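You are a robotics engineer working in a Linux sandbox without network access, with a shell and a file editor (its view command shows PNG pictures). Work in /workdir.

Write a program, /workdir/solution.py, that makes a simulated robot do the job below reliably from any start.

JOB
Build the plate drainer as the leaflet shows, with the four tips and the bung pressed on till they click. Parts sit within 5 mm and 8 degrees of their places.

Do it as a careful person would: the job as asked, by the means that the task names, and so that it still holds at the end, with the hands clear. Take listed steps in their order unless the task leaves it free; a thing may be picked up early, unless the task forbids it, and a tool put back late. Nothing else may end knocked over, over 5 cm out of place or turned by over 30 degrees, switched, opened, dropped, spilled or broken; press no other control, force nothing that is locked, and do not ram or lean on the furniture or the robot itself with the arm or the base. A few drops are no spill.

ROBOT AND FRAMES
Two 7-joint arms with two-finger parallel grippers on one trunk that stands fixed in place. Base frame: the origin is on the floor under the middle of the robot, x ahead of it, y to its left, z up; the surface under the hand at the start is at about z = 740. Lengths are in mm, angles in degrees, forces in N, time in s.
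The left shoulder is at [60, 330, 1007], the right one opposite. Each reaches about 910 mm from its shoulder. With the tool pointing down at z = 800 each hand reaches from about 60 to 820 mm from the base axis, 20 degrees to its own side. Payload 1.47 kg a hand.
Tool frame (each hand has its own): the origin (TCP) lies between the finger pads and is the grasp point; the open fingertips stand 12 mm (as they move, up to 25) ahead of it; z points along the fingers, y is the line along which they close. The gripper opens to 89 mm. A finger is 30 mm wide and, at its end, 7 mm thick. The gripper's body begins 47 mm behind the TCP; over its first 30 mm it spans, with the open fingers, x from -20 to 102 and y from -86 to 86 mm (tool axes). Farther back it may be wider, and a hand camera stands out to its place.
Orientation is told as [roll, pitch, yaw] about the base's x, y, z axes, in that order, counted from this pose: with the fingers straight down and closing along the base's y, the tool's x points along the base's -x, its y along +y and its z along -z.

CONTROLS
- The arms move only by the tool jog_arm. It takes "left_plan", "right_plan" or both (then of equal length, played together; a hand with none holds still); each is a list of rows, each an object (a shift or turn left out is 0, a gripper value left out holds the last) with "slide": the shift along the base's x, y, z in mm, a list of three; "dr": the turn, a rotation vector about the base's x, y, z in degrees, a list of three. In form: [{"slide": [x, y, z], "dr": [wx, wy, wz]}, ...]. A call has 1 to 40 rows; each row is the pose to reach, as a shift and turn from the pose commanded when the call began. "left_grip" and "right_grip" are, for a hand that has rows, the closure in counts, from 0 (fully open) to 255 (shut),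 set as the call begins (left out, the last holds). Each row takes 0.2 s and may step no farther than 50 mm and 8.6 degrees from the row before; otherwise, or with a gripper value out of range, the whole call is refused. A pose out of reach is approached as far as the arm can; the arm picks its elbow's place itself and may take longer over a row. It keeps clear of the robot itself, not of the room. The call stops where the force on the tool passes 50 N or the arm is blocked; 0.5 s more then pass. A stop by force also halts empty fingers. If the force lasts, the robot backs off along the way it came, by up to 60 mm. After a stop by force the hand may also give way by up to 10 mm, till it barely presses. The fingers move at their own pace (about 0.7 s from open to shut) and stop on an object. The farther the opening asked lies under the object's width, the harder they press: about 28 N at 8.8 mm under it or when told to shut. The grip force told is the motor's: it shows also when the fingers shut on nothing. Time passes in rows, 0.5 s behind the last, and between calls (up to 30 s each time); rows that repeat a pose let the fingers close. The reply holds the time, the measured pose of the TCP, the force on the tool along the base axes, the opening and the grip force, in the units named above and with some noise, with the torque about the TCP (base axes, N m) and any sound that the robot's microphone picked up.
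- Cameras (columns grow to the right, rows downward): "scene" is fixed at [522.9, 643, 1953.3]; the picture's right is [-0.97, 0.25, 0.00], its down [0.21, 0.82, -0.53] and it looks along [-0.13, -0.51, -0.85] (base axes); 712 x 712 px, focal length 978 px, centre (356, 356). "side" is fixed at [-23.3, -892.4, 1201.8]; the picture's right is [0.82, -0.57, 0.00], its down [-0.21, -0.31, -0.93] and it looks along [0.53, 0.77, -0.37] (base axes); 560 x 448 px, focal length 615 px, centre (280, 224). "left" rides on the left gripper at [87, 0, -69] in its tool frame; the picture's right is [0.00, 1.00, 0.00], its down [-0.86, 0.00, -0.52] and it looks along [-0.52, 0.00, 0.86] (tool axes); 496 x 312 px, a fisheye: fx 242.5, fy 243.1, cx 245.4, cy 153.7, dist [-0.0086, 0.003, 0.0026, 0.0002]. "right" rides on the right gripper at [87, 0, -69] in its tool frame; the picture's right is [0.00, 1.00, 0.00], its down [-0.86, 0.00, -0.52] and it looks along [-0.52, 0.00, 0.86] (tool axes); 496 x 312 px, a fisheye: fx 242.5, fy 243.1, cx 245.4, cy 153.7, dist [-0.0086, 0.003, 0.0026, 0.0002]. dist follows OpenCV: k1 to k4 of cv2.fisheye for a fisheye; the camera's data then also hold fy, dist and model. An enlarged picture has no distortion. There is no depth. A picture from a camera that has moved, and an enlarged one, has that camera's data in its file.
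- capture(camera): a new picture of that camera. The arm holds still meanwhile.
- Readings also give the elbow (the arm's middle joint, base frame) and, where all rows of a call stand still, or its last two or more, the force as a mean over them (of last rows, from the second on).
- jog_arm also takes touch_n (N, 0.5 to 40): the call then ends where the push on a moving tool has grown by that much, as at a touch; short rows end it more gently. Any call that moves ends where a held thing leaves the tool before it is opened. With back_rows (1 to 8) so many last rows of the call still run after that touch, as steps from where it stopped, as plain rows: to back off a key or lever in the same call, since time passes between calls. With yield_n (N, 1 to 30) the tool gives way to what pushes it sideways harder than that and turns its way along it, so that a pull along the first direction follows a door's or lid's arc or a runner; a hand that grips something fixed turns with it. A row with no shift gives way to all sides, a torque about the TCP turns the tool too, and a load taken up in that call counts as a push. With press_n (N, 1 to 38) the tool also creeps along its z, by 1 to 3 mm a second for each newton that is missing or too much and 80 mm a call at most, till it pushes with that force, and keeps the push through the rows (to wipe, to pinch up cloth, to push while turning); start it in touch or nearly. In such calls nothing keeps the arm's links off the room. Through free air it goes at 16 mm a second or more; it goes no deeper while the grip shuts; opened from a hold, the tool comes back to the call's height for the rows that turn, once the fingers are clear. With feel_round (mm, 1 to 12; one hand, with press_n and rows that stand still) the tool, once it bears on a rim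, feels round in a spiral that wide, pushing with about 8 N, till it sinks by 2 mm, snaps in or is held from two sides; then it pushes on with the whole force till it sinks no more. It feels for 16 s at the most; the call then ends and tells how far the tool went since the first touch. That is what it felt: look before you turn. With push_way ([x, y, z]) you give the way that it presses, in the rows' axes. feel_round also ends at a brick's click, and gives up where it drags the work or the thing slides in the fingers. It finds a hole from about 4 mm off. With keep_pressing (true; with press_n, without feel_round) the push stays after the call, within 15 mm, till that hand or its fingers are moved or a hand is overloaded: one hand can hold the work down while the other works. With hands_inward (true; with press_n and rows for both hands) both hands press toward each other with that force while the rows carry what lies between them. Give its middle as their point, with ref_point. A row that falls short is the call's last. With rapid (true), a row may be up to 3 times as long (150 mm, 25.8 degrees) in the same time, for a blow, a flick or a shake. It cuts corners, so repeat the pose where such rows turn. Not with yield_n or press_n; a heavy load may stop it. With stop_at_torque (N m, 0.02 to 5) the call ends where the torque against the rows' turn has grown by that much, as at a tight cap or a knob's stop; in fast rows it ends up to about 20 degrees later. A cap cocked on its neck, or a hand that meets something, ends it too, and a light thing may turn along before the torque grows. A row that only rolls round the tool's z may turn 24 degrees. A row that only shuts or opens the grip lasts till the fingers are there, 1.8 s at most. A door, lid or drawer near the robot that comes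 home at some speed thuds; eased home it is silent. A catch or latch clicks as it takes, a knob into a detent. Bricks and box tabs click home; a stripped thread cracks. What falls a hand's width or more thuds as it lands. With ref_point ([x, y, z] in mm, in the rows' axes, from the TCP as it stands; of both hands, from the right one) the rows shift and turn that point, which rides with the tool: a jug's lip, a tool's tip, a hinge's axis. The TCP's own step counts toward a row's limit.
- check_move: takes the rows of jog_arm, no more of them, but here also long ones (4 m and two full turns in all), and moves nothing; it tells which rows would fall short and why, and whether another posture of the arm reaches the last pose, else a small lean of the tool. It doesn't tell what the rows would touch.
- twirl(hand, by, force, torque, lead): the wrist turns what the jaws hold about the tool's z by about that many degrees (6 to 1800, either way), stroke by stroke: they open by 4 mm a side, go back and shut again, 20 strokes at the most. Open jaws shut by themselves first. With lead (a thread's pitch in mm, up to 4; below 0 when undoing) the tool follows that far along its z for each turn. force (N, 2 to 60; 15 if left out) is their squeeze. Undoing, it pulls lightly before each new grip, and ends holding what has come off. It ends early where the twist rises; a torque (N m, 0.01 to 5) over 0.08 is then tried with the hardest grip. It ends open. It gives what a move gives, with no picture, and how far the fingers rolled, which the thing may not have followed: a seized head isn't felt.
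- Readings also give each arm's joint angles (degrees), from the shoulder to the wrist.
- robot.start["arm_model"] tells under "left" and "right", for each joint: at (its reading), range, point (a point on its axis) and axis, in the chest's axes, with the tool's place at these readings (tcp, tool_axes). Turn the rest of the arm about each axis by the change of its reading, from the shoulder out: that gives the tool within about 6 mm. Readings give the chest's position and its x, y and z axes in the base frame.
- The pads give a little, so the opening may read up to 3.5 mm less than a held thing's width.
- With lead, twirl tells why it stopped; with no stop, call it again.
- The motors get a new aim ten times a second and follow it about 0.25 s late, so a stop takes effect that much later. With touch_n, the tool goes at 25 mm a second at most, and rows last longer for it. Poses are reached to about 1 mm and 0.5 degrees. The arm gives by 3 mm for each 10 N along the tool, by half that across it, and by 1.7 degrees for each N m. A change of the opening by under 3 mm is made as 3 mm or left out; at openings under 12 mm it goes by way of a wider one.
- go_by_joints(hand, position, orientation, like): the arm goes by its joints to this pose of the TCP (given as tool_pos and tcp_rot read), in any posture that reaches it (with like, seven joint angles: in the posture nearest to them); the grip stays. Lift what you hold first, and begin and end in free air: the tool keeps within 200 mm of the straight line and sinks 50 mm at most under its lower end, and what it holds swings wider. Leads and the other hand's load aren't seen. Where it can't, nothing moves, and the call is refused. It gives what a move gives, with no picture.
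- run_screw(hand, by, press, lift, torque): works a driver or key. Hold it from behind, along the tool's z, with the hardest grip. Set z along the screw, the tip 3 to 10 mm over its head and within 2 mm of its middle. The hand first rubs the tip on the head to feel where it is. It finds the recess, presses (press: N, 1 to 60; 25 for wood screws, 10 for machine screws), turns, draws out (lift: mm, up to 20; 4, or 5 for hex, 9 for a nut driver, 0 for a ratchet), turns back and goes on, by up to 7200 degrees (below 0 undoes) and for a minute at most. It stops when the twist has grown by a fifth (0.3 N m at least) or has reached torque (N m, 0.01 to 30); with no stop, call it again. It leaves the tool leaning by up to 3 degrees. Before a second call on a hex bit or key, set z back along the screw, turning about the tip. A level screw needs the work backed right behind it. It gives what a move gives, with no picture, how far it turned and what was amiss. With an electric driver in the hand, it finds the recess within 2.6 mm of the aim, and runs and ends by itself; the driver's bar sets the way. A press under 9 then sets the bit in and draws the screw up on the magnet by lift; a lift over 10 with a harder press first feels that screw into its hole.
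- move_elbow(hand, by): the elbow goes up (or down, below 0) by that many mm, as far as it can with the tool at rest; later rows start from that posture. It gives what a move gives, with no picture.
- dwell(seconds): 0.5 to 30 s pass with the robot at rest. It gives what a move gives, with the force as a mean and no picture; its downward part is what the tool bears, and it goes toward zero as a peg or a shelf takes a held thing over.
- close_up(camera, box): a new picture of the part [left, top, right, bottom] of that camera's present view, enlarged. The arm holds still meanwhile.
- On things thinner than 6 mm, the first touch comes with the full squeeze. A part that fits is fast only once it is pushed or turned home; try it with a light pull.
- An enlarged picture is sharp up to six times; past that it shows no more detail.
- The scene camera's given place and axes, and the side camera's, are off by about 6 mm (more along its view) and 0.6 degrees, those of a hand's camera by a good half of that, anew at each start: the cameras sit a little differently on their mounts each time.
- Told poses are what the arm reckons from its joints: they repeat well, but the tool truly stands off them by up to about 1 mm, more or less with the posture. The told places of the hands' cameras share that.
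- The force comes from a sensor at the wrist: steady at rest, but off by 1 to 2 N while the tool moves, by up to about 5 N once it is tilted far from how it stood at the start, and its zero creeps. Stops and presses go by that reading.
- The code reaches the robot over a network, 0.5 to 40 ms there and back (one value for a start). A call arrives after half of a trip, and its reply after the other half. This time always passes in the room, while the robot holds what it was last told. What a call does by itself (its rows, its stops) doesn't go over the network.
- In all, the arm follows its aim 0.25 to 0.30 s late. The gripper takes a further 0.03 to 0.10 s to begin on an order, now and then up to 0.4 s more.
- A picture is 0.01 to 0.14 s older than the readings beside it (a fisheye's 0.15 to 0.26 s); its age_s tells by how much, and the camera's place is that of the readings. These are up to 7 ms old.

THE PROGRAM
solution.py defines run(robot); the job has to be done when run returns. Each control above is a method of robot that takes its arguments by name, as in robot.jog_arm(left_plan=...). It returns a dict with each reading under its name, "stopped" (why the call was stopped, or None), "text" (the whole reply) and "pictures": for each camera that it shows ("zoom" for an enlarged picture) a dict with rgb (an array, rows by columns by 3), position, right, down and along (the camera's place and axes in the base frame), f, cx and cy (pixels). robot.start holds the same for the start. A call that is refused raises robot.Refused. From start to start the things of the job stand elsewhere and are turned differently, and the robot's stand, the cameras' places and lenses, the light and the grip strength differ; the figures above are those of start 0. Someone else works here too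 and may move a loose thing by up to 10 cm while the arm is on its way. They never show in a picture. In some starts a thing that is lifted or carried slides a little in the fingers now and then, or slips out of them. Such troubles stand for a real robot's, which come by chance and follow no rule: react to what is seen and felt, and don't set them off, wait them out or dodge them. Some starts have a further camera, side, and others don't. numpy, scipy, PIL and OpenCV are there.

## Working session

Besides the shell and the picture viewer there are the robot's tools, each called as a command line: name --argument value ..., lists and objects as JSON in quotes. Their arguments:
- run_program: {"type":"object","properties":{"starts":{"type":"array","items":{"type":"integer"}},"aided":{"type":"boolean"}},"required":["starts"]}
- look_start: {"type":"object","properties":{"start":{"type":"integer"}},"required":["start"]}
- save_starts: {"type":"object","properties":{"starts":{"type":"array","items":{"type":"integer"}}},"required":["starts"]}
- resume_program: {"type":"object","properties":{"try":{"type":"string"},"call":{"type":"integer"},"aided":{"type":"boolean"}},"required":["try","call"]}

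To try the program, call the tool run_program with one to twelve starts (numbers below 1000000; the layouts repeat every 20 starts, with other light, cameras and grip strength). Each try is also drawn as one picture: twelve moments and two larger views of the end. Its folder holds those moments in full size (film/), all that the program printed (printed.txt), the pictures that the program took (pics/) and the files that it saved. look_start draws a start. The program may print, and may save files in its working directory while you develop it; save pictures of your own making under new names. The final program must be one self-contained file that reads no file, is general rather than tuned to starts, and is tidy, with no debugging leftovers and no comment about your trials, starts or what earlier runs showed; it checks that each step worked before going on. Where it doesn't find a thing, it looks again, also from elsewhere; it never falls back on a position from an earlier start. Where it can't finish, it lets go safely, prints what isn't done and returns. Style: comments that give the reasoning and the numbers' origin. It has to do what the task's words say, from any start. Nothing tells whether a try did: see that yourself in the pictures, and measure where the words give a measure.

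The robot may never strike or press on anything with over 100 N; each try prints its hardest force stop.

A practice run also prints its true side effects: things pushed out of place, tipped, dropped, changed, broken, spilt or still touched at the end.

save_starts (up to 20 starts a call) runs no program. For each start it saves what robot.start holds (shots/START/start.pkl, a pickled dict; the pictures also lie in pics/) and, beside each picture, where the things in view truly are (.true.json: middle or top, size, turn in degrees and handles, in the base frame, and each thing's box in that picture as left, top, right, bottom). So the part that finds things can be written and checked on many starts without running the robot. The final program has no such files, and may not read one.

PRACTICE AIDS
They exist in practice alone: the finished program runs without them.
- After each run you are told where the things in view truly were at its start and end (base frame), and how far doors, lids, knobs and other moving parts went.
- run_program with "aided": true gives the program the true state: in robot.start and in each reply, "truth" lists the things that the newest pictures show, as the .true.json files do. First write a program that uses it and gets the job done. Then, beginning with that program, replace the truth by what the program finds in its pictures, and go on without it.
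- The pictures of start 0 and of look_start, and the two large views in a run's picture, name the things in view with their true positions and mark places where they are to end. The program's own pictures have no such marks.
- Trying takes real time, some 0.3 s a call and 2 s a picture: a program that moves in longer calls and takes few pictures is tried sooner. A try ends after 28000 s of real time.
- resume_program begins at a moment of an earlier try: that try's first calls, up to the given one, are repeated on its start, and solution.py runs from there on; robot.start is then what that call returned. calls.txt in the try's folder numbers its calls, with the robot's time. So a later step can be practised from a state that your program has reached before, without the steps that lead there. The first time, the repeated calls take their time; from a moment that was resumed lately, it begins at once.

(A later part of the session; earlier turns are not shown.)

```bash
cd /workdir; cat src/p6_job.py
```

```text
# ---------------------------------------------------------------- getting about and finding things

# Survey places (x, y to the hand's own side, lean): the first two see the whole table, the rest see behind things.
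SURVEY = [(540, 330, 31), (390, 380, 10)]
SECOND_SURVEY = [(380, 170, 10), (600, 170, 20), (580, 490, 20)]


class Scout:
    """Moves the hands about the table and keeps the scene true to it."""

    def __init__(self, robot):
        state = dict(robot.start)
        self.hands = [Hand(robot, name, state) for name in ('left', 'right')]
        self.scene, self.base = Scene(), None
        self.planner = Planner(self.scene, self.hands)

    def above(self, hand, T):
        return cruising(T, np.vstack([bulk_of(hand, self.scene.held_by(hand)), (-16, 0, 26), (16, 0, 26)]))

    def rise(self, hand):
        T = self.above(hand, hand.aim)
        if T[2, 3] > hand.aim[2, 3] + 3:
            hand.travel(T, step=30)

    def park(self, hand):
        if hand.missed(hand.rest) > 20:
            self.rise(hand)
            if hand.can_follow(rows := self.way(hand, hand.rest)):
                hand.travel(hand.rest, rows=rows)
        if hand.strained or hand.missed(hand.rest) > 20:
            hand.unwind()

    def refresh(self, hand):
        self.park(hand)
        hand.unwind()

    def other(self, hand):
        return self.hands[hand is self.hands[0]]

    def take_turn(self, hand):
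        self.park(self.other(hand))

    def way(self, hand, goal):
        """Rows over everything to `goal`; nearer to the robot where the leaflet or the other hand is too close."""
        start, bulk = hand.aim, np.vstack([hand_bulk(89)[::7], bulk_of(hand, self.scene.held_by(hand))])
        tall = [(thing.kind.shape, thing.pose) for thing in self.scene.things if thing.kind is LEAFLET]
        tall.append((hand_shape(round(self.other(hand).opening)), self.other(hand).pose))

        def room(way):
            points = apply(np.array(hand.rows(way, 45)), bulk).reshape(-1, 3)
            return min(gap_to(shape, apply(inv(T), points)) for shape, T in tall)

        ways = [[goal]]
        for back in (0, 50, 100):
            x = min(start[0, 3], goal[0, 3]) - back
            ways.append([flat(x - T[0, 3], 0, 0) @ T for T in (start, goal)] + [goal])
        return hand.rows(ways[0] if room(ways[0]) == 14 else max(ways, key=room), 45)

    def fly(self, hand, goal, opening=None):
        """An arm that falls short of a row strays from its way, so each way is checked first."""
        self.rise(hand)
        if not hand.can_follow(rows := self.way(hand, goal)):
            self.refresh(hand)
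            if not hand.can_follow(rows := self.way(hand, goal)):
                raise Trouble(f'the {hand.name} hand cannot get there')
        hand.travel(goal, rows=rows, opening=opening)

    def survey(self, places):
        views = []
        for hand in self.hands:
            self.take_turn(hand)
            for x, y, lean in places:
                self.fly(hand, tool_pose((x, y * hand.side, 1030), 0, lean), opening=None if self.scene.held_by(hand) else 89)
                views.append(hand.look())
        return views

    def circle(self, target, count, points=None):
        """Pictures of a place from several sides, by the free hand that gets round it best."""
        tours = {hand: [self.planner.viewpoint(hand, target, 45 + 360 * k / count) for k in range(count)]
                 for hand in self.hands if self.scene.held_by(hand) is None}
        hand, views = min(tours, key=lambda hand: sum(cost for cost, _ in tours[hand]) + 2 * (abs(hand.pose[1, 3]) > 480)), []
        stops = sorted([T for _, T in tours[hand] if T is not None], key=hand.roll)
        self.take_turn(hand)
        for T in stops[::-1 if hand.roll(hand.aim) > 0 else 1]:
            try:
                self.fly(hand, T, opening=89)
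            except Trouble:
                continue  # the other sides will do
            views.append(hand.look(points))
        return views

    def find(self, kind, count, views, ignore=()):
        """Poses of up to `count` things of a kind. If the views do not show them all, more are added to them."""
        others = self.scene.others(*[t for t in self.scene.things if t in ignore or t.parent in ignore])
        for places in (SECOND_SURVEY, None):
            found = [fit.pose for merit, fit in search(kind.look, views, count, others)
                     if merit > kind.look.merit - (0 if places else 0.15)]
            if len(found) == count or not places:
                return found
            views += self.survey(places)

    def find_base(self, hand):
        """From above the table's middle, else from nearer and farther and to either side."""
        for x, y in ((470, 60), (400, -120), (580, 0), (470, 250)):
            self.fly(hand, hand.within_reach(tool_pose((x, y * hand.side, 1030), 0, 15)))
            view = hand.look()
            for _, fit in search(BASE.look, [view], 1, []):
                fit = Fit(BASE.shape, fit.pose, [view], (4, 4, 4, 0.6, 0.6, 1))
                if fit.support > 0.6:
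                    return flat(*fit.pose[:2, 3], TABLE, yaw_of(fit.pose)), view
        raise Trouble('the base was not found')

    def calibrate(self, hand):
        """Look at the base from three sides and at the fingers against its plain floor."""
        self.take_turn(hand)
        told = hand.mount
        for _ in range(4):
            hand.mount = told
            base, overview = self.find_base(hand)
            sides = [tool_pose(base[:3, 3] + (0, 0, 165), yaw_of(base) + turn) for turn in (0, 180, 90, 270)]
            lengthways = min(sides[:2], key=lambda T: abs(hand.roll(T))) @ pose((30, 0, 0))
            sights = []
            for T in sorted(sorted(sides, key=lambda T: abs(hand.roll(T)))[:3], key=hand.roll) + [lengthways]:
                self.fly(hand, hand.within_reach(T), opening=89)
                sights.append([hand.look()])
            if Fit(BASE.shape, base, sights[-1], (4, 4, 4, 0.6, 0.6, 1)).support < 0.6:
                continue
            hand.travel(raised(hand.aim, -65))
            sights[-1], fingers = [hand.look()], []
            for opening in (89, 37):
                hand.grip(opening)
                edges = gripper_shape(hand.opening).edges[:, :3]
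                parts = [edges] if opening < 50 else [edges[edges[:, 1] > 0], edges[edges[:, 1] < 0]]
                fingers.append([hand.look(apply(hand.pose, part)) for part in parts])
            base, _ = calibrate(hand, base, sights, [])
            base, agreed = calibrate(hand, base, sights, fingers)
            if agreed:
                floor = overview.project(apply(base, [(x, y, FLOOR) for x in range(-110, 50, 20) for y in range(-60, 30, 20)]))
                floor = floor[overview.inside(floor)].astype(int)
                hand.grey = np.median(overview.rgb[floor[:, 1], floor[:, 0]], axis=0) + 4
                return base, overview
        raise Trouble(f'the {hand.name} camera could not be calibrated on the base')

    def take_stock(self):
        views = [View(hand, hand.lens) for hand in self.hands]
        for hand in self.hands:
            self.refresh(hand)
        views += self.survey(SURVEY)
        for hand in self.hands[::-1]:
            base, overview = self.calibrate(hand)
            views.append(overview)
        self.base = Thing(BASE, base)
        self.scene.things, self.scene.steps = [self.base], leaflet_steps(self.base)
        self.find_missing(views)
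        for seats in self.scene.steps:  # fill each row from its far end, so that no part has to pass those that are in
            parts = self.scene.loose(seats[0].kind)
            if parts and seats[0].kind in (HOOP, PRONG, RAIL):
                source = apply(inv(base), parts[0].middle)
                seats.sort(key=lambda seat: -norm(seat.locals[0][:2, 3] - source[:2]))

    def find_missing(self, views):
        """Search for all of the kit that is not known yet: big things first, as they hide the small ones."""
        for kind, count, part, slots in KIT:
            missing = count - sum(thing.kind is kind for thing in self.scene.things)
            for T in self.find(kind, missing, views) if missing else ():
                thing = Thing(kind, T)
                self.scene.things += [thing] + [Thing(part, flat(x, y, STAND_FLOOR), thing) for x, y in slots]
        self.scene.map_table(views)

    def around(self, thing):
        """The (shape, pose) of all that may hide a thing."""
        others = self.scene.others(thing) + [(gripper_shape(hand.opening), hand.pose) for hand in self.hands]
        return [(shape, T) for shape, T in others if norm(T[:3, 3] - thing.middle) < 330]

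    def measure(self, thing, views, play, least, start=None):
        """Fit a thing where it should be, turning about its foot. True, and its pose is updated, if it is there."""
        T = thing.pose if start is None else start
        axes = None if thing.fallen else T
        fit = Fit(thing.kind.shape, T, views, np.array(play) * (1, 1, 1, 1, 1, thing.kind.turns == 2), axes, self.around(thing))
        there = fit.seen > 12 and fit.support > least
        if there:
            thing.put(fit.pose, thing.parent)
        return there

    def measure_on_table(self, thing, views, least=0.5):
        level = flat(*thing.pose[:2, 3], TABLE, yaw_of(thing.pose))
        return self.measure(thing, views, (2, 2, 0.6, 0.15, 0.15, 1), least, level)

    def find_again(self, thing):
        """The base or a stand is not where it was: search the table anew."""
        found = self.find(thing.kind, 1, self.survey(SURVEY), [thing])
        if not found:
            raise Hopeless(f'the {thing.kind.name} was not found again')
        thing.put(found[0], None)

    def locate(self, part):
        """Find a part that fell or was moved, however it lies: near where it was, then ever farther from there.

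        Wide pictures give guesses and enlarged ones test them. A part that is really there gets a
        support over 0.6 unless it is half hidden; holes, shadows and rims get 0.5 at most.
        """
        kind, best = part.kind, (0.0, None)
        places = sorted(itertools.product((300, 500, 700), range(-400, 401, 200)), key=lambda at: norm(at - part.middle[:2]))
        for place, sides in [(part.middle[:2], 4), (part.middle[:2], 5), *((place, 4) for place in places)]:
            for score, T in self.guesses(part, place, self.circle(np.r_[place, TABLE + 20], sides))[:3]:
                close = self.circle(apply(T, kind.shape.middle), 3, apply(T, kind.shape.edges[:, :3]))
                for shift in (2.5, 1.5):
                    fit = fit_fallen(kind, T, close, self.scene, shift, kind.twins)
                    T = fit.pose
                if self.scene.has_room_for(kind, T):
                    if fit.support > 0.6:
                        return self.note(part, T)
                    best = max(best, (fit.support + score / 2, T), key=lambda pair: pair[0])
            if best[0] > 0.72 and sides == 5:
                break
        if best[0] <= 0.72:
            raise Hopeless(f'the {kind.name} is nowhere to be seen')
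        return self.note(part, best[1])

    def guesses(self, part, place, views):
        """The (score, pose) at which the views may show a lost part, best first.

        It may well be where it was let go, or have dropped into a seat or back into its stand.
        """
        if len(views) < 2:
            return []
        kind = part.kind
        likely = [part.pose, part.origin] + [seat.pose for seat in self.scene.open_seats() if seat.kind is kind and all(seat.hosts)]
        guesses = Volume(views, place, kind, self.scene).guesses(6) + [(0.4, T) for T in likely if norm(T[:2, 3] - place) < 150]
        fits = [(score, fit_fallen(kind, T, views, self.scene, 2.5)) for score, T in guesses if score > 0.22]
        return [(score, fit.pose) for score, fit in sorted(fits, key=lambda pair: -pair[0] - pair[1].support)
                if score + fit.support > 0.75 and self.scene.has_room_for(kind, fit.pose)]

    def note(self, part, T):
        """Where a lost part was found: it may have dropped right into a seat, or stand as it did."""
        part.lost = False
        T = raised(T, min(self.scene.sunk(part.kind.shape, T), 3))  # its height is what looks from above tell worst
        for seat in self.scene.open_seats():
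            if seat.kind is part.kind and all(seat.hosts) and seat.holds(T):
                return seat.take(part)
        part.fallen = tilt_of(T) > 5 or abs(T[2, 3] - TABLE) > 2.5
        if part.kind.turns == 24 and tilt_of(T) % 175 > 5:  # any roll is as good: let a pinch's axis be level
            T = frame(T[:3, 3], unit(np.cross(Z, T[:3, 2])), T[:3, 2])
        part.put(T, None)


# ---------------------------------------------------------------- the job

# Offsets for new tries at a hole; the narrowest, a divider's slot, leaves 0.8 mm a side.
NUDGES = [(0, 0), (0, 0), (0, 0.8), (0, -0.8), (1, 0), (-1, 0), (1, 1), (-1, -1), (1, -1), (-1, 1)]


class Job(Scout):
    # ---- picking up and setting down

    def sight(self, hand, part):
        """Measure a part that is to be picked; it or its stand may have been moved."""
        stand = part.parent
        if stand is not None and not self.measure_on_table(stand, [hand.look()], 0.35):
            self.find_again(stand)
            raise Trouble(f'the {stand.kind.name} had been moved')
        views = [hand.look(part.points)]
        if part.fallen:
            there = self.measure(part, views, (0.6, 0.6, 0.6, 0.6, 0.6, 0.6), 0.3)
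        elif stand is None:
            there = self.measure_on_table(part, views, 0.4)
        else:
            there = self.measure(part, views, (0.6, 0.6, 0.3, 0.8, 0.8, 0.7), 0.4)
        if not there:
            part.lost = True
            raise Trouble(f'the {part.kind.name} is not where it was')

    def grab(self, hand, part, grasp):
        """Shut the fingers on a part. They draw it into their middle plane; along them it stays where it was seen."""
        x, _, z, _, pitch, _ = twist(inv(hand.pose) @ part.pose @ grasp.tool)
        hand.grip(0)
        if not max(grasp.width - 3.5, 1.5) < hand.opening < grasp.width + 2.5:
            hand.grip(grasp.opening)
            raise Trouble(f'the fingers did not shut on the {part.kind.name}')
        if part.grasp is None:
            part.origin = part.pose
        part.local, part.parent = pose((x, 0, z), (0, pitch, 0)) @ inv(grasp.tool), hand
        part.grasp, part.tries = grasp, 0

    def check_hold(self, part):
        if part.parent.opening < part.grasp.width / 2:
            raise Trouble(f'the {part.kind.name} slipped out')

    def fit_held(self, part, views, play):
        """The play counts in the tool's axes, from between the pads."""
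        return Fit(part.kind.shape, part.pose, views, play, part.parent.pose @ pose((0, 0, 17)), self.around(part))

    def confirm(self, part, fit, least):
< truncated lines 296-354 >
...ake_turn(hand)
        self.planner.failed.append((hand, start))
        self.fly(hand, self.above(hand, start), opening=0)
        self.sight(hand, part)
        part.shoved_from.append(part.middle)
        part.lost = True
        if not hand.move(raised(start, 10), step=12, touch_n=4) and not hand.move(start, step=3, touch_n=3):
            hand.move(pose(plan.stroke) @ hand.aim, step=5, touch_n=4)  # the base would slide at 5 N
            part.put(plan.via, None)
        hand.travel(raised(hand.aim, 15), step=4)
        self.rise(hand)

    def carry(self, part, goal):
        hand = part.parent
        rows = low_way(self.scene, hand, part, goal)
        if not hand.can_follow(rows):
            self.fly(hand, self.above(hand, goal))
            rows = hand.rows([goal], 18)
        hand.travel(goal, rows=rows)
        self.check_hold(part)

    def hand_over(self, plan):
        giver, taker, part = plan.hand, plan.taker, plan.part
        self.carry(part, plan.via @ plan.grasp.tool)

        def tool(back):
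            return part.pose @ plan.second.tool @ pose((0, 0, -back))

        clear = -apply(inv(plan.second.tool), part.kind.shape.edges[:, :3])[:, 2].min() + 35
        self.fly(taker, tool(130), opening=plan.second.opening)
        try:
            for play in (2.0, 0.8):
                taker.travel(tool(clear + 10 * play), step=20)
                fit = self.fit_held(part, [hand.look(part.points) for hand in self.hands], play * np.array([1, 0.5, 1, 1.5, 2, 1.5]))
                self.confirm(part, fit, 0.3)
            taker.travel(tool(clear), step=10)
            if taker.move(tool(0), step=5, touch_n=4) and taker.missed(tool(0)) > 3:
                raise Trouble(f'the {taker.name} hand could not get round the {part.kind.name}')
            self.grab(taker, part, plan.second)
        except Trouble:
            taker.move(tool(130), step=20)
            raise
        giver.grip(plan.grasp.opening)
        giver.travel(giver.aim @ pose((0, 0, -45)), giver.aim @ pose((0, 0, -120)), step=20)
        self.park(giver)

    def let_go(self, part, back):
        hand, grasp = part.parent, part.grasp
        hand.grip(grasp.opening)
        away = part.pose[:3, :3] @ grasp.back
        part.put(part.pose, None)
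        part.grasp, part.lost = None, True
        hand.travel(pose(back * away) @ hand.aim, step=10)
        self.rise(hand)

    def set_down(self, part, where=None):
        hand = part.parent
        self.take_turn(hand)
        if where is None:
            held = replace(part.grasp, tool=inv(part.local))
            cost, where = self.planner.resting_place(hand, part, held, self.planner.free_spots(part))
            if cost == np.inf:
                raise Trouble(f'there is no room to set the {part.kind.name} down')
        T = where @ inv(part.local)
        self.carry(part, raised(T, 12))
        hand.move(raised(T, -4), step=3, touch_n=3)
        part.grasp = replace(part.grasp, back=where[2, :3])
        self.let_go(part, 30)

    # ---- putting in

    def measure_held(self, part, views, doubtful):
        """Between the pads a part can shift along the tool's x and z and swing about its y, which its
        own hand's camera tells worst. Where it may have slid, the other hand takes a look from the side."""
        along, helper = 0.05 if part.kind is HOOP else 1, self.other(part.parent)
        firm, slid = (along, 0.5, along, 0.8, 0.8 * along, 0.1), (4, 0.5, 4, 0.8, 5, 0.1)
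        fit = self.fit_held(part, views, firm)
        doubtful = doubtful or fit.support < 0.6 or self.fit_held(part, views, slid).support > fit.support + 0.2
        if doubtful and (side := self.planner.side_view(helper, part)) is not None:
            with contextlib.suppress(Trouble):
                self.fly(helper, side, opening=89)
                both = self.fit_held(part, [*views, helper.look(part.points)], slid)
                if abs(both.change).max() > 1.5:  # by less than that the two cameras may disagree
                    self.confirm(part, both, 0.5)
                    fit = self.fit_held(part, views, firm)
            self.park(helper)
        self.confirm(part, fit, 0.45)

    def measure_seat(self, hand, part, seat, doubtful):
        wide = hand.look()
        if not self.measure_on_table(self.base, [wide]):
            self.find_again(self.base)
            raise Trouble('the base had been moved')
        mouth = apply(raised(seat.pose, seat.depth - 8), part.kind.shape.edges[:, :3] * (1.3, 1.3, 0))
        close = [hand.look(np.vstack([part.points, mouth]))]
        if close[0].focal[0] < 800 and part.kind is not HOOP:
            eye = wide.camera[:3, 3]
            close.append(hand.look(mouth[[norm(mouth - eye, axis=1).argmin()]]))
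        for bearer, host in zip(seat.bearers, seat.hosts):
            if host is self.base:
                self.measure_on_table(host, [wide, *close])
            elif not self.measure(host, close, self.play_of(host), 0.35):
                self.doubt(bearer)
                raise Trouble(f'the {host.kind.name} is not in its place')
        self.measure_held(part, close, doubtful)
        if part.kind is HOOP:
            self.measure_leg(hand, part, seat)

    def measure_leg(self, hand, hoop, seat):
        """Hold the leg nearest to the camera half in front of its hole and see how much it covers."""
        eye = (hand.pose @ hand.mount)[:3, 3]
        side = np.sign(apply(inv(hoop.pose), eye)[0])
        rail, local = min(zip(seat.hosts, seat.locals), key=lambda pair: norm(pair[0].pose[:3, 3] - eye))
        for beyond in (0, 4, -4, 8, -8):
            hole, eye = apply(rail.pose, (local[0, 3], 0, 21.3)), (hand.pose @ hand.mount)[:3, 3]
            edge = apply(hoop.pose, (side * (44.4 + beyond), 0, 0))
            goal = hole + (eye - edge) * 10 / (eye - edge)[2]
            hand.travel(flat(*goal - edge) @ hand.pose, step=8)
            view = hand.look([hole])
            self.measure(rail, [view], (0.4, 0.4, 0.1, 0.05, 0.05, 0.05), 0.35)
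            shift = shift_over_hole(view, HOOP.shape, hoop.pose, apply(rail.pose, (local[0, 3], 0, 21.3)))
            if shift is not None:
                return hoop.put(flat(*0.95 * shift) @ hoop.pose, hand)

    @staticmethod
    def play_of(part):
        """Seated parts have half a millimetre of play; slender ones may lean in it by up to 3 degrees."""
        lean = 1.5 if part.kind in (PRONG, HOOP, TIP) else 0.3
        return 0.6, 0.6, 0.4, lean, lean, 0.6

    def lower(self, hand, T, depth, force):
        """From `depth` + 3 above `T` down to a touch; slowly where the part enters and where it lands."""
        heights = np.r_[np.arange(depth + 1.5, depth - 5, -1.5), np.arange(depth - 8, 4, -5), np.arange(3, -4.5, -1.5)]
        heights = np.minimum.accumulate(heights)
        touched = hand.play([raised(T, h) for h in heights[heights < hand.aim[2, 3] - T[2, 3]]], touch_n=force)
        return touched, hand.pose[2, 3] - T[2, 3]

    def press(self, hand, part, force):
        """Returns whether the part clicked on and has not popped off again. Once it is half in, it is pressed on harder."""
        heard, height = '', hand.pose[2, 3]
        for more in (0, 3, 6, 9):
            hand.play([hand.aim] * 8, press_n=min(force + more, 36), push_way=[0, 0, -1])
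            heard += hand.state['text']
            if re.search(r'\b(snap|click)', heard) or height - hand.pose[2, 3] < 4:
                break
        for _ in range(6):  # the arm is a spring of 0.3 mm/N that stays wound up after a press
            if hand.force[2] > 2.5:
                hand.play([raised(hand.aim, 0.3 * hand.force[2])] * 3)
                heard += hand.state['text']
        self.check_hold(part)
        return re.findall(r'\b(snap|click|pop)', heard)[-1:] in (['snap'], ['click'])

    def push_home(self, hand, part, T, depth, left):
        """After a first touch short of the bottom, push on a little harder for as long as that gains anything."""
        for tries in range(5):
            before, (touched, left) = left, self.lower(hand, T, depth, 6)
            self.check_hold(part)
            if not touched or left < 3 or (tries and before - left < 1):
                break
        return left

    def insert(self, part, seat):
        hand, kind = part.parent, part.kind
        turn = self.planner.best_turn(hand, part, seat.pose, replace(part.grasp, tool=inv(part.local)))[1]
        if turn is None:
            part.tries = 2
            raise Trouble(f'the {kind.name} cannot be brought to its place as it is held')

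        def tool(height, nudge=(0, 0)):
            return raised(seat.pose, height) @ flat(*nudge, 0) @ turn @ inv(part.local)

        def hover():
            """The more the hand leans, the more steeply it looks down: draw back so that the part does not hide its seat."""
            T = tool(seat.depth + 16)
            return flat(*-20 * T[:2, 2], 0) @ T

        part.fallen, part.tries = False, part.tries + 1
        self.take_turn(hand)
        self.carry(part, hover())
        left = 0
        for attempt, nudge in enumerate(NUDGES):
            # A part that touched well above the mouth has slid in the fingers.
            self.measure_seat(hand, part, seat, attempt % 3 == 2 or left > seat.depth + 4)
            unloaded = hand.force[2]
            hand.travel(tool(seat.depth + 8, nudge), step=8)
            hand.travel(tool(seat.depth + 3, nudge), step=5)
            touched, left = self.lower(hand, tool(0, nudge), seat.depth, 3)
            self.check_hold(part)
            # A tip goes 2 mm onto its prong before it binds. On the rim, a push would roll it round between the pads.
            on_rim = kind is TIP and left > seat.depth - 1 and attempt % 3 < 2
            if kind.press and not on_rim:
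                left = 0 if self.press(hand, part, kind.press + 2.5 * (attempt // 3)) else seat.depth
            elif not kind.press and touched and left > 3:
                left = self.push_home(hand, part, tool(0, nudge), seat.depth, left)
            if left < min(seat.depth / 2, 9):
                break
            self.lift_out(part, unloaded)
            hand.travel(max(hand.aim, tool(seat.depth + 10), key=lambda T: T[2, 3]), hover(), step=15)
            self.check_hold(part)
        else:
            self.doubt(*seat.bearers)
            raise Trouble(f'the {kind.name} does not go in')
        self.let_go(part, 30)
        # A part that has not gone right down stays lost till a look from all sides has settled it;
        # so does a prong that had fallen over, as it would go in upside down just as well.
        if left < 3 and not (kind is PRONG and tilt_of(part.origin) > 5):
            seat.take(part)
            part.lost = False
            if not self.measure(part, [hand.look(part.points)], self.play_of(part), 0.3):
                self.doubt(seat)
            elif kind is HOOP:
                seat.take(part)  # it leans at the least touch

    def doubt(self, *seats):
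        for seat in seats:
            if seat.part is not self.base:
                seat.part.put(seat.part.pose, None)
                seat.part.lost, seat.part = True, None

    # ---- step by step

    def held(self):
        """The part that is in a hand, if any. One that has slipped out is lost from now on."""
        for part in self.scene.things:
            if part.grasp and part.parent.opening < part.grasp.width / 2:
                part.put(part.pose, None)
                part.grasp, part.lost = None, True
        return next((part for part in self.scene.things if part.grasp), None)

    def advance(self, seat):
        """Do the next thing that brings a part nearer to this seat."""
        held, lost = self.held(), [thing for thing in self.scene.things if thing.lost]
        if held and (held.fallen or held.tries > 1 or held.kind is not seat.kind and not lost):
            self.set_down(held)
        elif lost:
            self.locate(lost[0])
        elif held:
            self.insert(held, seat)
        elif not self.scene.loose(seat.kind):
            self.find_missing(self.survey(SURVEY))
            if not self.scene.loose(seat.kind):
                raise Trouble(f'a {seat.kind.name} was not found')
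        else:
            plan = self.planner.plan(seat)
            if plan.stroke is not None:
                return self.shove(plan)
            self.pick(plan)
            if plan.taker:
                self.hand_over(plan)
            if plan.taker or plan.via is None:
                self.insert(plan.part, seat)
            else:
                self.set_down(plan.part, plan.via)

    def inspect(self):
        """Look round the whole drainer: a part that is no longer in its seat counts as lost."""
        views = self.circle(self.base.middle + (0, 0, 50), 4)
        if not self.measure_on_table(self.base, views, 0.35):
            return self.find_again(self.base)
        for seat in itertools.chain(*self.scene.steps):
            fit = Fit(seat.kind.shape, seat.part.pose, views, self.play_of(seat.part), seat.part.pose, self.around(seat.part))
            if fit.seen > 12 and fit.support < 0.25:
                self.doubt(seat)

    def fill_seats(self):
        """In the leaflet's order. A part that drops takes two or three steps more, so 25 are ample for one seat."""
        steps = collections.Counter()
        while seats := self.scene.open_seats():
            steps[seats[0]] += 1
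            try:
                self.advance(seats[0])
            except Trouble as trouble:
                steps[seats[0], str(trouble)] += 1
                if steps[seats[0], str(trouble)] > 6:
                    raise
                print(f'Trying again: {trouble}.')
            if steps[seats[0]] > 25:
                raise Hopeless(f'the {seats[0].kind.name} could not be put in')

    def build(self):
        self.fill_seats()
        self.inspect()
        self.fill_seats()

    def withdraw(self):
        """Set down what is still held, if need be right where it is, and take both hands away."""
        with contextlib.suppress(Trouble, Hopeless):
            if part := self.held():
                self.set_down(part)
        with contextlib.suppress(Trouble, Hopeless):
            if part := self.held():
                part.parent.move(raised(part.parent.aim, TABLE - 5 - part.points[:, 2].min()), step=10, touch_n=3)
                self.let_go(part, 30)
        for hand in self.hands:
            with contextlib.suppress(Trouble, Hopeless):
                self.park(hand)


def run(robot):
    job = Job(robot)
    try:
        job.take_stock()
        job.build()
        print('The plate drainer is built.')
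    except (Trouble, Hopeless) as reason:
        missing = collections.Counter(seat.kind.name for seat in job.scene.open_seats())
        print(f'Stopped: {reason}. Not put in:', ', '.join(f'{n} x {name}' for name, n in missing.items()) or 'any part')
    finally:
        job.withdraw()
```

```bash
cd /workdir; sed -n 292,358p src/p6_job.py; cat src/p2b_search.py
```

```text
        """The play counts in the tool's axes, from between the pads."""
        return Fit(part.kind.shape, part.pose, views, play, part.parent.pose @ pose((0, 0, 17)), self.around(part))

    def confirm(self, part, fit, least):
        self.check_hold(part)
        if fit.support < least:
            raise Trouble(f'the {part.kind.name} is not in the fingers as it was')
        part.put(fit.pose, part.parent)

    def pick(self, plan):
        hand, part, grasp = plan.hand, plan.part, plan.grasp
        self.take_turn(hand)
        self.planner.failed.append((hand, part.pose @ grasp.tool))
        tips = apply(grasp.tool, (0, 0, fingertip(grasp.opening)))
        clear = ((part.kind.shape.edges[:, :3] - tips) @ grasp.back).max() + 10  # the fingers are off the part from here

        def tool(back):
            return part.pose @ grasp.backed(back)

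        start = max(self.above(hand, tool(clear)), tool(clear), key=lambda T: T[2, 3])
        stops = [start, tool(0)] + ([] if plan.via is None else [plan.via @ grasp.tool])
        if hand.strained or not hand.can_follow(hand.rows(stops, 45)):
            self.refresh(hand)
            if not hand.can_follow(hand.rows(stops, 45)):
                raise Trouble(f'the {hand.name} arm cannot take the {part.kind.name} in that way')
        self.fly(hand, start, opening=grasp.opening)
        self.sight(hand, part)
        gently = {'touch_n': 6} if part.fallen else {}  # it may lie where the hand only just fits
        if hand.pose[2, 3] > tool(clear)[2, 3] + 44:
            hand.travel(raised(tool(clear), 20), step=30, **gently)
            self.sight(hand, part)
        hand.travel(tool(clear), step=12, **gently)
        unloaded = hand.force[2]
        deeper = 1.5 * part.fallen  # what lies flat is pinched with the fingertips on the table
        touched = hand.move(tool(3), tool(-deeper), step=5, touch_n=3 if part.fallen else 4)
        try:
            if touched and hand.missed(tool(0)) > 4:
                raise Trouble(f'the fingers met something on their way to the {part.kind.name}')
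            if touched:  # the fingertips swing forward as they shut
                hand.play([hand.aim @ pose((0, 0, min(fingertip(grasp.opening) - fingertip(grasp.width), 0) - 0.2))] * 2)
            self.grab(hand, part, grasp)
            if part.fallen:
                self.lift_out(part, unloaded)
        except Trouble:
            hand.move(tool(clear), step=10)
            part.lost = part.parent is None
            raise
        self.planner.failed.pop()

    def lift_out(self, part, unloaded):
        """Lift a part a little. None weighs 1 N: if the hand then bears more, something else has come along."""
        hand, start = part.parent, part.parent.aim
        hand.move(raised(start, 12), step=4)
        self.check_hold(part)
        if unloaded - hand.force[2] > 1.8:
            hand.move(start, step=4)
            self.let_go(part, 0)
            raise Trouble(f'the {part.kind.name} is caught')

    def shove(self, plan):
        hand, part = plan.hand, plan.part
        start = part.pose @ plan.grasp.tool
        self.take_turn(hand)
        self.planner.failed.append((hand, start))
        self.fly(hand, self.above(hand, start), opening=0)
        self.sight(hand, part)
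        part.shoved_from.append(part.middle)


# ---------------------------------------------------------------- searching the table

CELL = 2.5  # about one pixel of a wide picture at the table's far corners
GRID = np.stack(np.meshgrid(np.arange(110, 950, CELL), np.arange(-640, 660, CELL)), -1)


def cells_of(points):
    return np.clip(np.rint((points[..., :2] - GRID[0, 0]) / CELL), 0, np.array(GRID.shape[1::-1]) - 1).astype(np.int32)


def read(layer, points):
    cells = cells_of(points)
    return layer[cells[..., 1], cells[..., 0]]


def paint(layer, points, value):
    return cv2.fillConvexPoly(layer, cv2.convexHull(cells_of(points).reshape(-1, 2)), value)


def widened(layer, by):
    return cv2.dilate(layer, cv2.getStructuringElement(cv2.MORPH_ELLIPSE, (2 * round(by / CELL) + 1,) * 2))


def colour_shares(rgb, grey):
    """How much each pixel, taken relative to the base's grey, is of each colour (0 to 1).

    The limits lie between what the kit and the table show under all lights: the table has the
    stands' hue at half their brightness, and the blue bench is a paler teal than the tips.
    """
    rgb = (rgb + np.float32(4)) / np.float32(grey)
    red, blue, light = np.log(rgb[..., 0] / rgb[..., 1]), np.log(rgb[..., 2] / rgb[..., 1]), rgb.mean(2)
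    neutral = ramp(abs(red) + abs(blue), 0.42, 0.22)
    return {'teal': ramp(red, -0.2, -0.45) * ramp(abs(blue), 0.35, 0.2),
            'wood': ramp(red - blue, 0.25, 0.4) * ramp(light, 0.55, 0.8),
            'table': ramp(red - blue, 0.15, 0.3) * ramp(red - blue, 0.95, 0.75) * ramp(light, 0.85, 0.65),
            'grey': neutral * ramp(red, -0.2, -0.1) * ramp(light, 0.35, 0.55),
            'dark': neutral * ramp(light, 0.55, 0.35)}


def overhead(views, look, others):
    """The level plane at a thing's height, drawn from all views.

    Its layers are the edges' direction (doubled angle, two layers), the thing's colour and the table's.
    """
    points = np.dstack([GRID, np.full(GRID.shape[:2], TABLE + look.height)])
    tall = [apply(T, shape.edges[:, :3]) for shape, T in others]
    tall = [outline for outline in tall if outline[:, 2].max() > TABLE + look.height + 40]
    total, weights = 0, 0
    for view in views:
        pixels, ray = view.project(points).astype(np.float32), view.camera[:3, 3] - points
        weight = (ray[..., 2] / norm(ray, axis=2)) ** 3  # steep looks count most
        weight *= cv2.remap(view.clear_of(tall), pixels, None, cv2.INTER_NEAREST)
        rgb = cv2.remap(view.rgb, pixels, None, cv2.INTER_LINEAR, borderMode=cv2.BORDER_REPLICATE)
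        dx, dy, _ = slopes_of(rgb)
        energy, colours = (dx ** 2 + dy ** 2).sum(2) + 9, colour_shares(rgb, view.hand.grey)
        layers = [(dx ** 2 - dy ** 2).sum(2) / energy, (2 * dx * dy).sum(2) / energy, colours[look.colour], colours['table']]
        total, weights = total + np.dstack(layers) * weight[..., None], weights + weight
    return np.float32(total / (weights[..., None] + 0.02))


def stencil(look, yaw):
    """What `overhead` shows of a thing: its level top edges, its colour inside them and the table round about."""
    edges = look.shape.edges[(abs(look.shape.edges[:, 2] - look.height) < 3) & (abs(look.shape.edges[:, 5]) < 0.1)]
    radius = norm(edges[:, :2], axis=1).max()
    half, turn = int(radius / CELL) + 8, flat(0, 0, 0, yaw)
    cells = np.rint(apply(turn, edges[:, :3])[:, :2] / CELL + half).astype(np.int32)
    tangents = apply(turn, edges[:, 3:6])
    layers = np.zeros((2 * half + 1, 2 * half + 1, 4), np.float32)
    angle = 2 * np.arctan2(tangents[:, 0], -tangents[:, 1])
    for k, part in enumerate((np.cos(angle), np.sin(angle))):
        np.add.at(layers[..., k], (cells[:, 1], cells[:, 0]), look.edge_share * part / len(edges))
    inner = cv2.fillConvexPoly(np.zeros(layers.shape[:2], np.uint8), cv2.convexHull(cells), 1)
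    away = cv2.distanceTransform(1 - inner, cv2.DIST_L2, 5)
    around = (away > 3) & (away < 7)
    alone = 2.0 if radius < 20 else 0.7  # else the corner of a big thing passes for a small one
    layers[..., 2] = (1 - look.edge_share) * (inner / inner.sum() - alone * around / around.sum())
    layers[..., 3] = 0.25 * around / around.sum()
    return cv2.GaussianBlur(layers, (0, 0), 0.6), half


def search(look, views, count, others):
    """The `count` best (merit, fit) for a thing resting on the table, away from the other (shape, pose)."""
    layers = overhead(views, look, others)
    best, best_yaw = np.zeros(GRID.shape[:2], np.float32), np.zeros(GRID.shape[:2])
    for yaw in look.yaws:
        pattern, half = stencil(look, yaw)
        score = cv2.matchTemplate(cv2.copyMakeBorder(layers, *[half] * 4, cv2.BORDER_CONSTANT), pattern, cv2.TM_CCORR)
        best_yaw[score > best] = yaw
        best = np.maximum(best, score)
    for shape, T in others:
        paint(best, apply(T, shape.edges[:, :3]), 0)
    found = []
    for _ in range(count + 5):
        cell = np.unravel_index(best.argmax(), best.shape)
        play = (2, 2, 0.5, 0, 0, 1.5 * (len(look.yaws) > 1))
        fit = Fit(look.shape, flat(*GRID[cell], TABLE, best_yaw[cell]), views, play, others=others)
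        found.append((best[cell] + fit.support, fit))
        best[norm(GRID - GRID[cell], axis=2) < (18 if len(look.yaws) == 1 else 32)] = 0
    chosen = []
    for merit, fit in sorted(found, key=lambda entry: -entry[0]):
        middle = apply(fit.pose, [look.shape.solids[0, :3]])
        if all(look.shape.distance(apply(inv(other.pose), middle)) > 8 for _, other in chosen):
            chosen.append((merit, fit))
    return chosen[:count]


def calibrate(hand, base, sights, finger_views):
    """Correct the camera's mount from looks at the base from several sides and at the fingers.

    Returns the base's pose and whether all looks agree.
    """
    # Each look tells its shape's pose in the camera's frame. The arm truly stands off its told pose
    # by some 0.4 mm and 0.06 degrees from posture to posture; the fingers ride with the camera.
    looks = [(Fit(BASE.shape, base, views, (4, 4, 4, 0.6, 0.6, 1)), (0.4,) * 3 + (0.06,) * 3) for views in sights]
    looks += [(Fit(views[0].gripper, views[0].tool, views, (1, 1, 1, 0.3, 0.3, 0.3)), (0.1,) * 6) for views in finger_views]
    told, seen = hand.mount, []
    for fit, slack in looks:
        covariance = inv(fit.information + 1e-4 * np.eye(6)) + np.diag(np.square(slack))
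        seen.append((fit, fit.pose, np.linalg.cholesky(inv(covariance)).T))

    def misfits(x):
        mount, out = told @ pose(x[:3], x[3:6]), []
        for fit, T, whiten in seen:
            tool = fit.views[0].tool
            expected = base @ pose(x[6:9], x[9:]) if fit.shape is BASE.shape else tool
            out.append(whiten @ twist(inv(fit.axes) @ tool @ told @ inv(tool @ mount) @ expected @ inv(T) @ fit.axes))
        return np.r_[np.concatenate(out), x / (6, 6, 6, 0.7, 0.7, 0.7, 10, 10, 2, 0.1, 0.1, 3)]

    result = least_squares(misfits, np.zeros(12), loss='soft_l1', f_scale=2)
    hand.mount = told @ pose(result.x[:3], result.x[3:6])
    return base @ pose(result.x[6:9], result.x[9:]), abs(result.fun).max() < 6 and min(fit.support for fit, _ in looks) > 0.6
```

```bash
cd /workdir; cat src/p1b_kit.py; cat dev/off.py; cat src/dbg1.py
```

```text
# ---------------------------------------------------------------- the kit

@dataclass
class Look:
    """How to search for a thing that stands on the table: by its top edges at `height` (with this
    share of the score) and its colour. `merit` lies between what it and its best look-alike score."""
    shape: Shape
    height: float
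    colour: str
    edge_share: float
    merit: float
    yaws: range = range(1)


@dataclass(eq=False)
class Grasp:
    """The tool's pose in the part's frame, and the way by which it comes and leaves."""
    tool: np.ndarray
    width: float
    opening: float  # before shutting and after letting go
    cost: float = 0.0
    back: tuple = (0, 0, 1)

    def turned(self, turn):
        return replace(self, tool=turn @ self.tool, back=turn[:3, :3] @ self.back)

    def backed(self, by):
        return pose(by * np.array(self.back)) @ self.tool


@dataclass(eq=False)
class Kind:
    name: str
    shape: Shape
    look: Look = None
    colour: str = None
    turns: int = 2  # so many turns about z leave it the same; 24 stands for round
    reversible: bool = False  # the same upside down
    twins: tuple = ()  # turns that only a close look tells apart
    slides: tuple = (0,)  # likewise, shifts along its z
    grasps: tuple = ()  # to put it in with
    pinches: tuple = ()  # to pick it up with, however it lies
    press: float = 0.0  # the force that makes it click

    def turned(self, turn, slide=0):
        return pose(self.shape.middle + (0, 0, slide), turn) @ pose(-self.shape.middle)

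    def symmetries(self):
        flips = [np.eye(4), self.turned((180, 0, 0))][:1 + self.reversible]
        return np.array([flat(0, 0, 0, 360 * k / self.turns) @ flip for k in range(self.turns) for flip in flips])


def grasps(width, slack, height, leans, places=((0, 0),), cost=0.0):
    """Grasps with the fingertips at `height`, at (x, heading) on the part. Leaning adds up to 120 mm of reach."""
    found = []
    for (x, heading), lean in itertools.product(places, leans):
        z = max(height, 2.5 + 15.5 * abs(np.sin(np.radians(lean))))  # a leaning finger's corner hangs lower
        tool = tool_pose((x, 0, z), heading, lean) @ pose((0, 0, -fingertip(width)))
        found.append(Grasp(tool, width, width + slack, cost + (lean / 15) ** 2 + (lean < 0) + abs(x) / 25))
    return found


X, Y, Z = np.eye(3)
Pinch = collections.namedtuple('Pinch', 'point axis width cost', defaults=[0])


def round_pinches(point, along, width):
    return [Pinch(point, pose(turn=angle * along)[:3, :3] @ Y, width) for angle in range(0, 180, 5)]


def slanted_pinches(shape):
    """From rim to rim of a small round part, for where the hand has room to turn one way only."""
    found = []
    for tilt, way in itertools.product((22, 45, 68), range(0, 360, 10)):
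        axis = (flat(0, 0, 0, way) @ pose(turn=(0, tilt, 0)))[:3, 2]
        found.append(Pinch(shape.middle, axis, round(np.ptp(shape.edges[:, :3] @ axis)), 8))
    return found


def hoop_pinches():
    """On the legs and the lower part of the bow, which leaves the top to the other hand."""
    found = []
    for side in (1, -1):
        found += [pinch for z in (16, 32, 48) for pinch in round_pinches((42 * side, 0, z), Z, 4.8)]
        found += round_pinches((40.6 * side, 0, 73.5), unit(np.array([-0.26 * side, 0, 0.97])), 6)
    return found


def holder_pinches():
    outside = [Pinch((x, 0, z), Y, 56) for x in (-38, -20, 0, 20, 38) for z in (10, 25, 45, 78)]
    return outside + [Pinch((x, y, z), X, 3) for x in (-46.5, 46.5) for y in (-10, 0, 10) for z in (80, 86)]


def standing(name, shape, *look, **more):
    look = Look(shape, *look)
    return Kind(name, shape, look, look.colour, **more)


ANY_SIDE = [(0, 180, 0)] + [tilt * flat(0, 0, 0, way)[:3, 0] for tilt in (55, 90, 140) for way in range(0, 360, 30)]

LEAFLET = standing('leaflet', leaflet_shape(), 1, 'grey', 0.3, 1.15, range(-40, 41, 2))
BASE = standing('base', base_shape(), 16.3, 'grey', 0.7, 1.35, range(0, 360, 3))
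RAIL = standing('rail', rail_shape(), 21.3, 'wood', 0.5, 1.35, range(0, 180, 2), reversible=True,
                twins=[(roll, 0, 0) for roll in range(20, 180, 20)], grasps=grasps(22, 12, 13, (0,), [(x, 0) for x in (0, -30, 30)]),
                pinches=[Pinch((x, 0, 10.7) + off * (Y + Z - axis), axis, 22)
                         for x in (-95, -70, -45, -20, 20, 45, 70, 95) for axis in (Y, Z) for off in (0, 8, -8)])
HOOP = Kind('hoop', hoop_shape(), grasps=grasps(4.8, 11, 95, (0,)) + grasps(4.8, 11, 95, (12,), cost=2), pinches=hoop_pinches())
BUNG = standing('bung', bung_shape(), 21, 'dark', 0.3, 1.15, turns=24, twins=ANY_SIDE, press=24,
                grasps=grasps(24, 13, 12, (0, 15, -15)),
                pinches=round_pinches((0, 0, 4), Z, 15.2) + round_pinches((0, 0, 15), Z, 24)
                + [Pinch((0, 0, 10.5), Z, 21.5)] + slanted_pinches(bung_shape()))
PRONG = Kind('prong', prong_shape(), colour='wood', turns=24, twins=[(180, 0, 0)], slides=(0, -8, 8),
             grasps=grasps(10, 13, 80, (0, 12, 24, 34)),
             pinches=[pinch for z in (12, 30, 48, 70, 92) for pinch in round_pinches((0, 0, z), Z, 10)])
TIP = standing('tip', tip_shape(), 15.3, 'teal', 0.1, 0.9, turns=24, twins=ANY_SIDE, press=15,
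               grasps=grasps(16.8, 12, 4, (0, 12, 24, 32, -15)) + grasps(16.8, 12, 9, (0, 12, 24), cost=3),
               pinches=round_pinches((0, 0, 3), Z, 16.8) + round_pinches((0, 0, 8), Z, 16.8)
               + [Pinch((0, 0, 9), Z, 18.5)] + slanted_pinches(tip_shape()))
HOLDER = standing('holder', holder_shape(), 87.3, 'teal', 0.6, 1.2, range(0, 180, 4), twins=[(0, a, 0) for a in (90, 180, 270)],
                  grasps=grasps(56, 12, 70, (0, 15, 30), [(x, 0) for x in (0, -25, 25)])
                  + grasps(3, 14, 70, (0, 15, 30), [(-46.5, 90), (46.5, 90)], cost=1.0), pinches=holder_pinches())
DIVIDER = Kind('divider', divider_shape(), colour='grey', reversible=True, grasps=grasps(4, 12, 88, (0, 15, 28)),
               pinches=[Pinch((0, 0, z), X, 48) for z in (15, 33, 50, 68, 86)]
               + [Pinch((x, 0, z), Y, 4) for x in (-16, 16) for z in (10, 35, 66, 91)])


def stand(part, size, slots, *look):
    """A stand is searched for with its parts in it."""
    look = Look(stand_shape(*size, part.shape, slots), *look, range(0, 180, 3))
    return Kind(part.name + ' stand', stand_shape(*size), look, 'wood'), 1, part, slots


# What stands on the table beside the base: its kind and number, and the parts that it holds with their places.
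KIT = [(LEAFLET, 1, None, ()), (RAIL, 2, None, ()), (HOLDER, 1, None, ()),
       stand(HOOP, (56, 100, 27), [(0, 34 * (k - 2.5)) for k in range(6)], 27, 'wood', 0.5, 1.2),
       stand(PRONG, (20, 90, 24.7), [(0, 44 * (k - 1.5)) for k in range(4)], 24.7, 'wood', 0.6, 1.2),
       stand(DIVIDER, (32, 30, 22.4), [(0, -18), (0, 18)], 105, 'grey', 0.75, 1.1),
       (BUNG, 1, None, ()), (TIP, 4, None, ())]
"""Offline harness: loads the program's sources and the saved views of a run."""
import pickle, glob, time, json, sys, os
def build(*names):
    return ''.join(open('/workdir/src/%s.py' % n).read() for n in names)
exec(compile(build('p1_geom', 'p1b_kit', 'p2_view', 'p2b_search', 'p2c_hunt', 'p3_hand', 'p4_scene', 'p5_plan', 'p6_job'), 'lib', 'exec'))
np.set_printoptions(suppress=True, precision=2, linewidth=170)
class FH: pass
def pk(d, name):
    if os.path.exists(d + '/%s.pkl' % name): return pickle.load(open(d + '/%s.pkl' % name, 'rb'))
    out = []
    with open(d + '/%s.pks' % name, 'rb') as f:
        while f.peek(1): out.append(pickle.load(f))
    return out
def load(d):
    L = pk(d, 'views'); H = {}; V = []
    for n, e in enumerate(L):
        h = H.get(e['hand'])
        if h is None:
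            h = H[e['hand']] = FH(); h.name = e['hand']; h.mount = e['mount']; h.grey = np.array([128., 128, 128]); h.told = e['mount']
        h.pose, h.opening = e['tool'], e['opening']
        v = View(h, dict(e['pic'], rgb=cv2.imread(d + '/v%03d.png' % n)[:, :, ::-1].copy())); v.tag = e['tag']; v.n = n; v.e = e; V.append(v)
    return H, V
def truth(st):
    T = {}
    for f in glob.glob('/workdir/shots/%d/pics/*.true.json' % (st % 20)):
        for t in json.load(open(f))['things']: T[t['name'], tuple(t['centre'])] = t
    return list(T.values())
def draw(v, items, sc=1.5):
    im = cv2.resize(v.rgb[:, :, ::-1], None, fx=sc, fy=sc, interpolation=cv2.INTER_CUBIC)
    for k, (s, T) in enumerate(items):
        for q in Outline(v, s, T, T, []).pixels:
            cv2.circle(im, tuple((((q + .5) * sc - .5) * 16).astype(int)), 12, [(0, 0, 255), (0, 255, 0), (255, 0, 255), (0, 255, 255)][k % 4], -1, cv2.LINE_AA, 4)
    return im
def sheet(ims, cols, name='/workdir/tmp/a.png'):
    h = max(i.shape[0] for i in ims); w = max(i.shape[1] for i in ims)
    M = np.zeros((-(-len(ims) // cols) * h, cols * w, 3), np.uint8)
    for k, i in enumerate(ims): M[k // cols * h:k // cols * h + i.shape[0], k % cols * w:k % cols * w + i.shape[1]] = i
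    cv2.imwrite(name, M)
RUNS = sorted(glob.glob('/workdir/runs/00[78]_start*'), key=lambda d: int(d.split('start')[1]))

KINDS = {k.name: k for k in [LEAFLET, BASE, RAIL, HOOP, BUNG, PRONG, TIP, HOLDER, DIVIDER] + [s[0] for s in KIT if s[2]]}
class Rb:
    class Refused(Exception): pass
def job_at(d, n):
    """A Job as it stood at snapshot n of a run."""
    S = pk(d, 'snaps')[n]; r = Rb(); r.start = pickle.load(open('/workdir/shots/0/start.pkl', 'rb')); j = Job(r); sc = j.scene
    for k in ('clutter', 'safe'): setattr(sc, k, np.unpackbits(S[k])[:GRID[..., 0].size].reshape(GRID.shape[:2]))
    for e in S['things']:
        t = Thing(KINDS[e['kind']], e['pose']); t.lost, t.fallen = e['lost'], e['fallen']; sc.things.append(t)
    j.base = sc.things[0]; sc.steps = leaflet_steps(j.base); seats = list(itertools.chain(*sc.steps))
    for e, t in zip(S['things'], sc.things):
        pass
    for kind in (RAIL, HOOP, BUNG, PRONG, TIP, HOLDER, DIVIDER):
        for e, t in zip(S['things'], sc.things):
            if e['seat'] is not None and t.kind is kind: min([s for s in seats if s.kind is kind and all(s.hosts)], key=lambda s: norm(apply(s.pose, kind.shape.middle) - t.middle)).part = t
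    return j, S
import traceback
_fit = Fit.__init__
QUIET = [0]
def fit_init(self, shape, T, views, play, axes=None, others=()):
    _fit(self, shape, T, views, play, axes, others)
    if not QUIET[0]:
        name = next((k.name for k in ALLK if k.shape is shape), 'other')
        LOG('     fit', name, [getattr(v, 'n', -1) for v in views], 'sup %.2f n %d' % (self.support, self.seen), np.round(self.change, 1).tolist())
        FITS.append(dict(name=name, T=T, views=[getattr(v, 'n', -1) for v in views], play=play, axes=self.axes, out=self.pose, support=self.support,
                         others=[(next((k.name for k in ALLK if k.shape is s), None), w) for s, w in others]))
        DUMP('fits', FITS[-1])
FITS = []
Fit.__init__ = fit_init
ALLK = [LEAFLET, BASE, RAIL, HOOP, BUNG, PRONG, TIP, HOLDER, DIVIDER] + [s[0] for s in KIT if s[2]]
_search = search
def search(look, views, count, others, *a, **k):
    QUIET[0] += 1; r = _search(look, views, count, others, *a, **k); QUIET[0] -= 1
    LOG('  search', look.colour, look.height, [('%.2f/%.2f' % (m, f.support), np.round(twist(f.pose)).astype(int).tolist()) for m, f in r])
    return r
def _wrap(name, C=None):
    C = C or Job; f = getattr(C, name)
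    def g(self, *a, **k):
        kind = next((x.kind.name for x in a if hasattr(x, 'kind')), '') or next((x.part.kind.name for x in a if isinstance(x, Plan)), '')
        TAG[0] = name + ' ' + kind
        LOG('==', name, kind, 't=%.0f' % self.hands[0].state['t'])
        t0 = time.process_time()
        if name in ('locate', 'plan', 'inspect'): snap(name)
        try: r = f(self, *a, **k)
        except Trouble as t: LOG('!! TROUBLE in', name, t); raise
        if isinstance(r, Plan): LOG('   plan', r.hand.name, 'cost %.1f' % r.cost, 'lean %.0f' % tilt_of(r.grasp.tool @ DOWN), 'at', np.round(r.part.pose[:3, 3]).tolist(), 'w', r.grasp.width, 'world lean %.0f' % tilt_of(r.part.pose @ r.grasp.tool @ DOWN), 'SHOVE %s' % np.round(r.stroke) if r.stroke is not None else 'HANDOVER' if r.taker else 'SETDOWN' if r.via is not None else '', '%.1fs' % (time.process_time() - t0))
        return r
    setattr(C, name, g)
for _n in ('calibrate', 'survey', 'pick', 'insert', 'find_again', 'locate', 'hand_over', 'set_down', 'inspect', 'shove'): _wrap(_n)
_wrap('plan', Planner)
JOB, SNAPS = [], []
_init = Job.__init__
def init(self, robot): _init(self, robot); JOB.append(self)
Job.__init__ = init
def snap(name):
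    j = JOB[0]; sc = j.scene; seats = list(itertools.chain(*sc.steps))
    SNAPS.append(dict(what=name, view=len(VIEWS), grey={h.name: h.grey for h in j.hands}, hands=[h.pose for h in j.hands], clutter=np.packbits(sc.clutter), safe=np.packbits(sc.safe),
        things=[dict(kind=t.kind.name, pose=t.pose, lost=t.lost, fallen=t.fallen, stand=t.parent is not None, seat=next((k for k, s in enumerate(seats) if s.part is t), None)) for t in sc.things]))
    DUMP('snaps', SNAPS[-1]); LOG('   snap', len(SNAPS) - 1)
_guesses = Volume.guesses
def guesses(self, count):
    r = _guesses(self, count); LOG('   guesses', [('%.2f' % s, np.round(apply(T, self.kind.shape.middle)).astype(int).tolist()) for s, T in r]); return r
Volume.guesses = guesses
_ff = fit_fallen
def fit_fallen(kind, T, views, others, shift, twins=()):
    QUIET[0] += 1; r = _ff(kind, T, views, others, shift, twins); QUIET[0] -= 1
    LOG('     fallen', kind.name, [v.n for v in views], 'sup %.2f n %d' % (r.support, r.seen), np.round(apply(r.pose, kind.shape.middle), 1).tolist(), 'tilt %.0f' % tilt_of(r.pose))
    FITS.append(dict(name=kind.name, views=[v.n for v in views], out=r.pose, support=r.support)); DUMP('fits', FITS[-1])
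    return r
_note = Job.note
def note(self, part, T):
    _note(self, part, T); LOG('   FOUND', part.kind.name, np.round(part.middle).tolist(), 'tilt %.0f' % tilt_of(T), 'seated' if part.parent else 'fallen' if part.fallen else 'standing')
Job.note = note
_soh = shift_over_hole
def shift_over_hole(*a):
    r = _soh(*a); LOG('   LEG', r); return r
_lower = Job.lower
def lower(self, hand, T, depth, *a):
    r = _lower(self, hand, T, depth, *a); LOG('   LOWER touched', bool(r[0]), 'left %.1f of %.1f' % (r[1], depth)); return r
Job.lower = lower
_run = run
def run(robot):
    try: _run(robot)
    except Exception: LOG(traceback.format_exc()); print(traceback.format_exc()[-700:])
_print = print
def print(*a):
    LOG('PRINT', *a)
    if not str(a[0]).startswith('Trying'): _print(*a)
```

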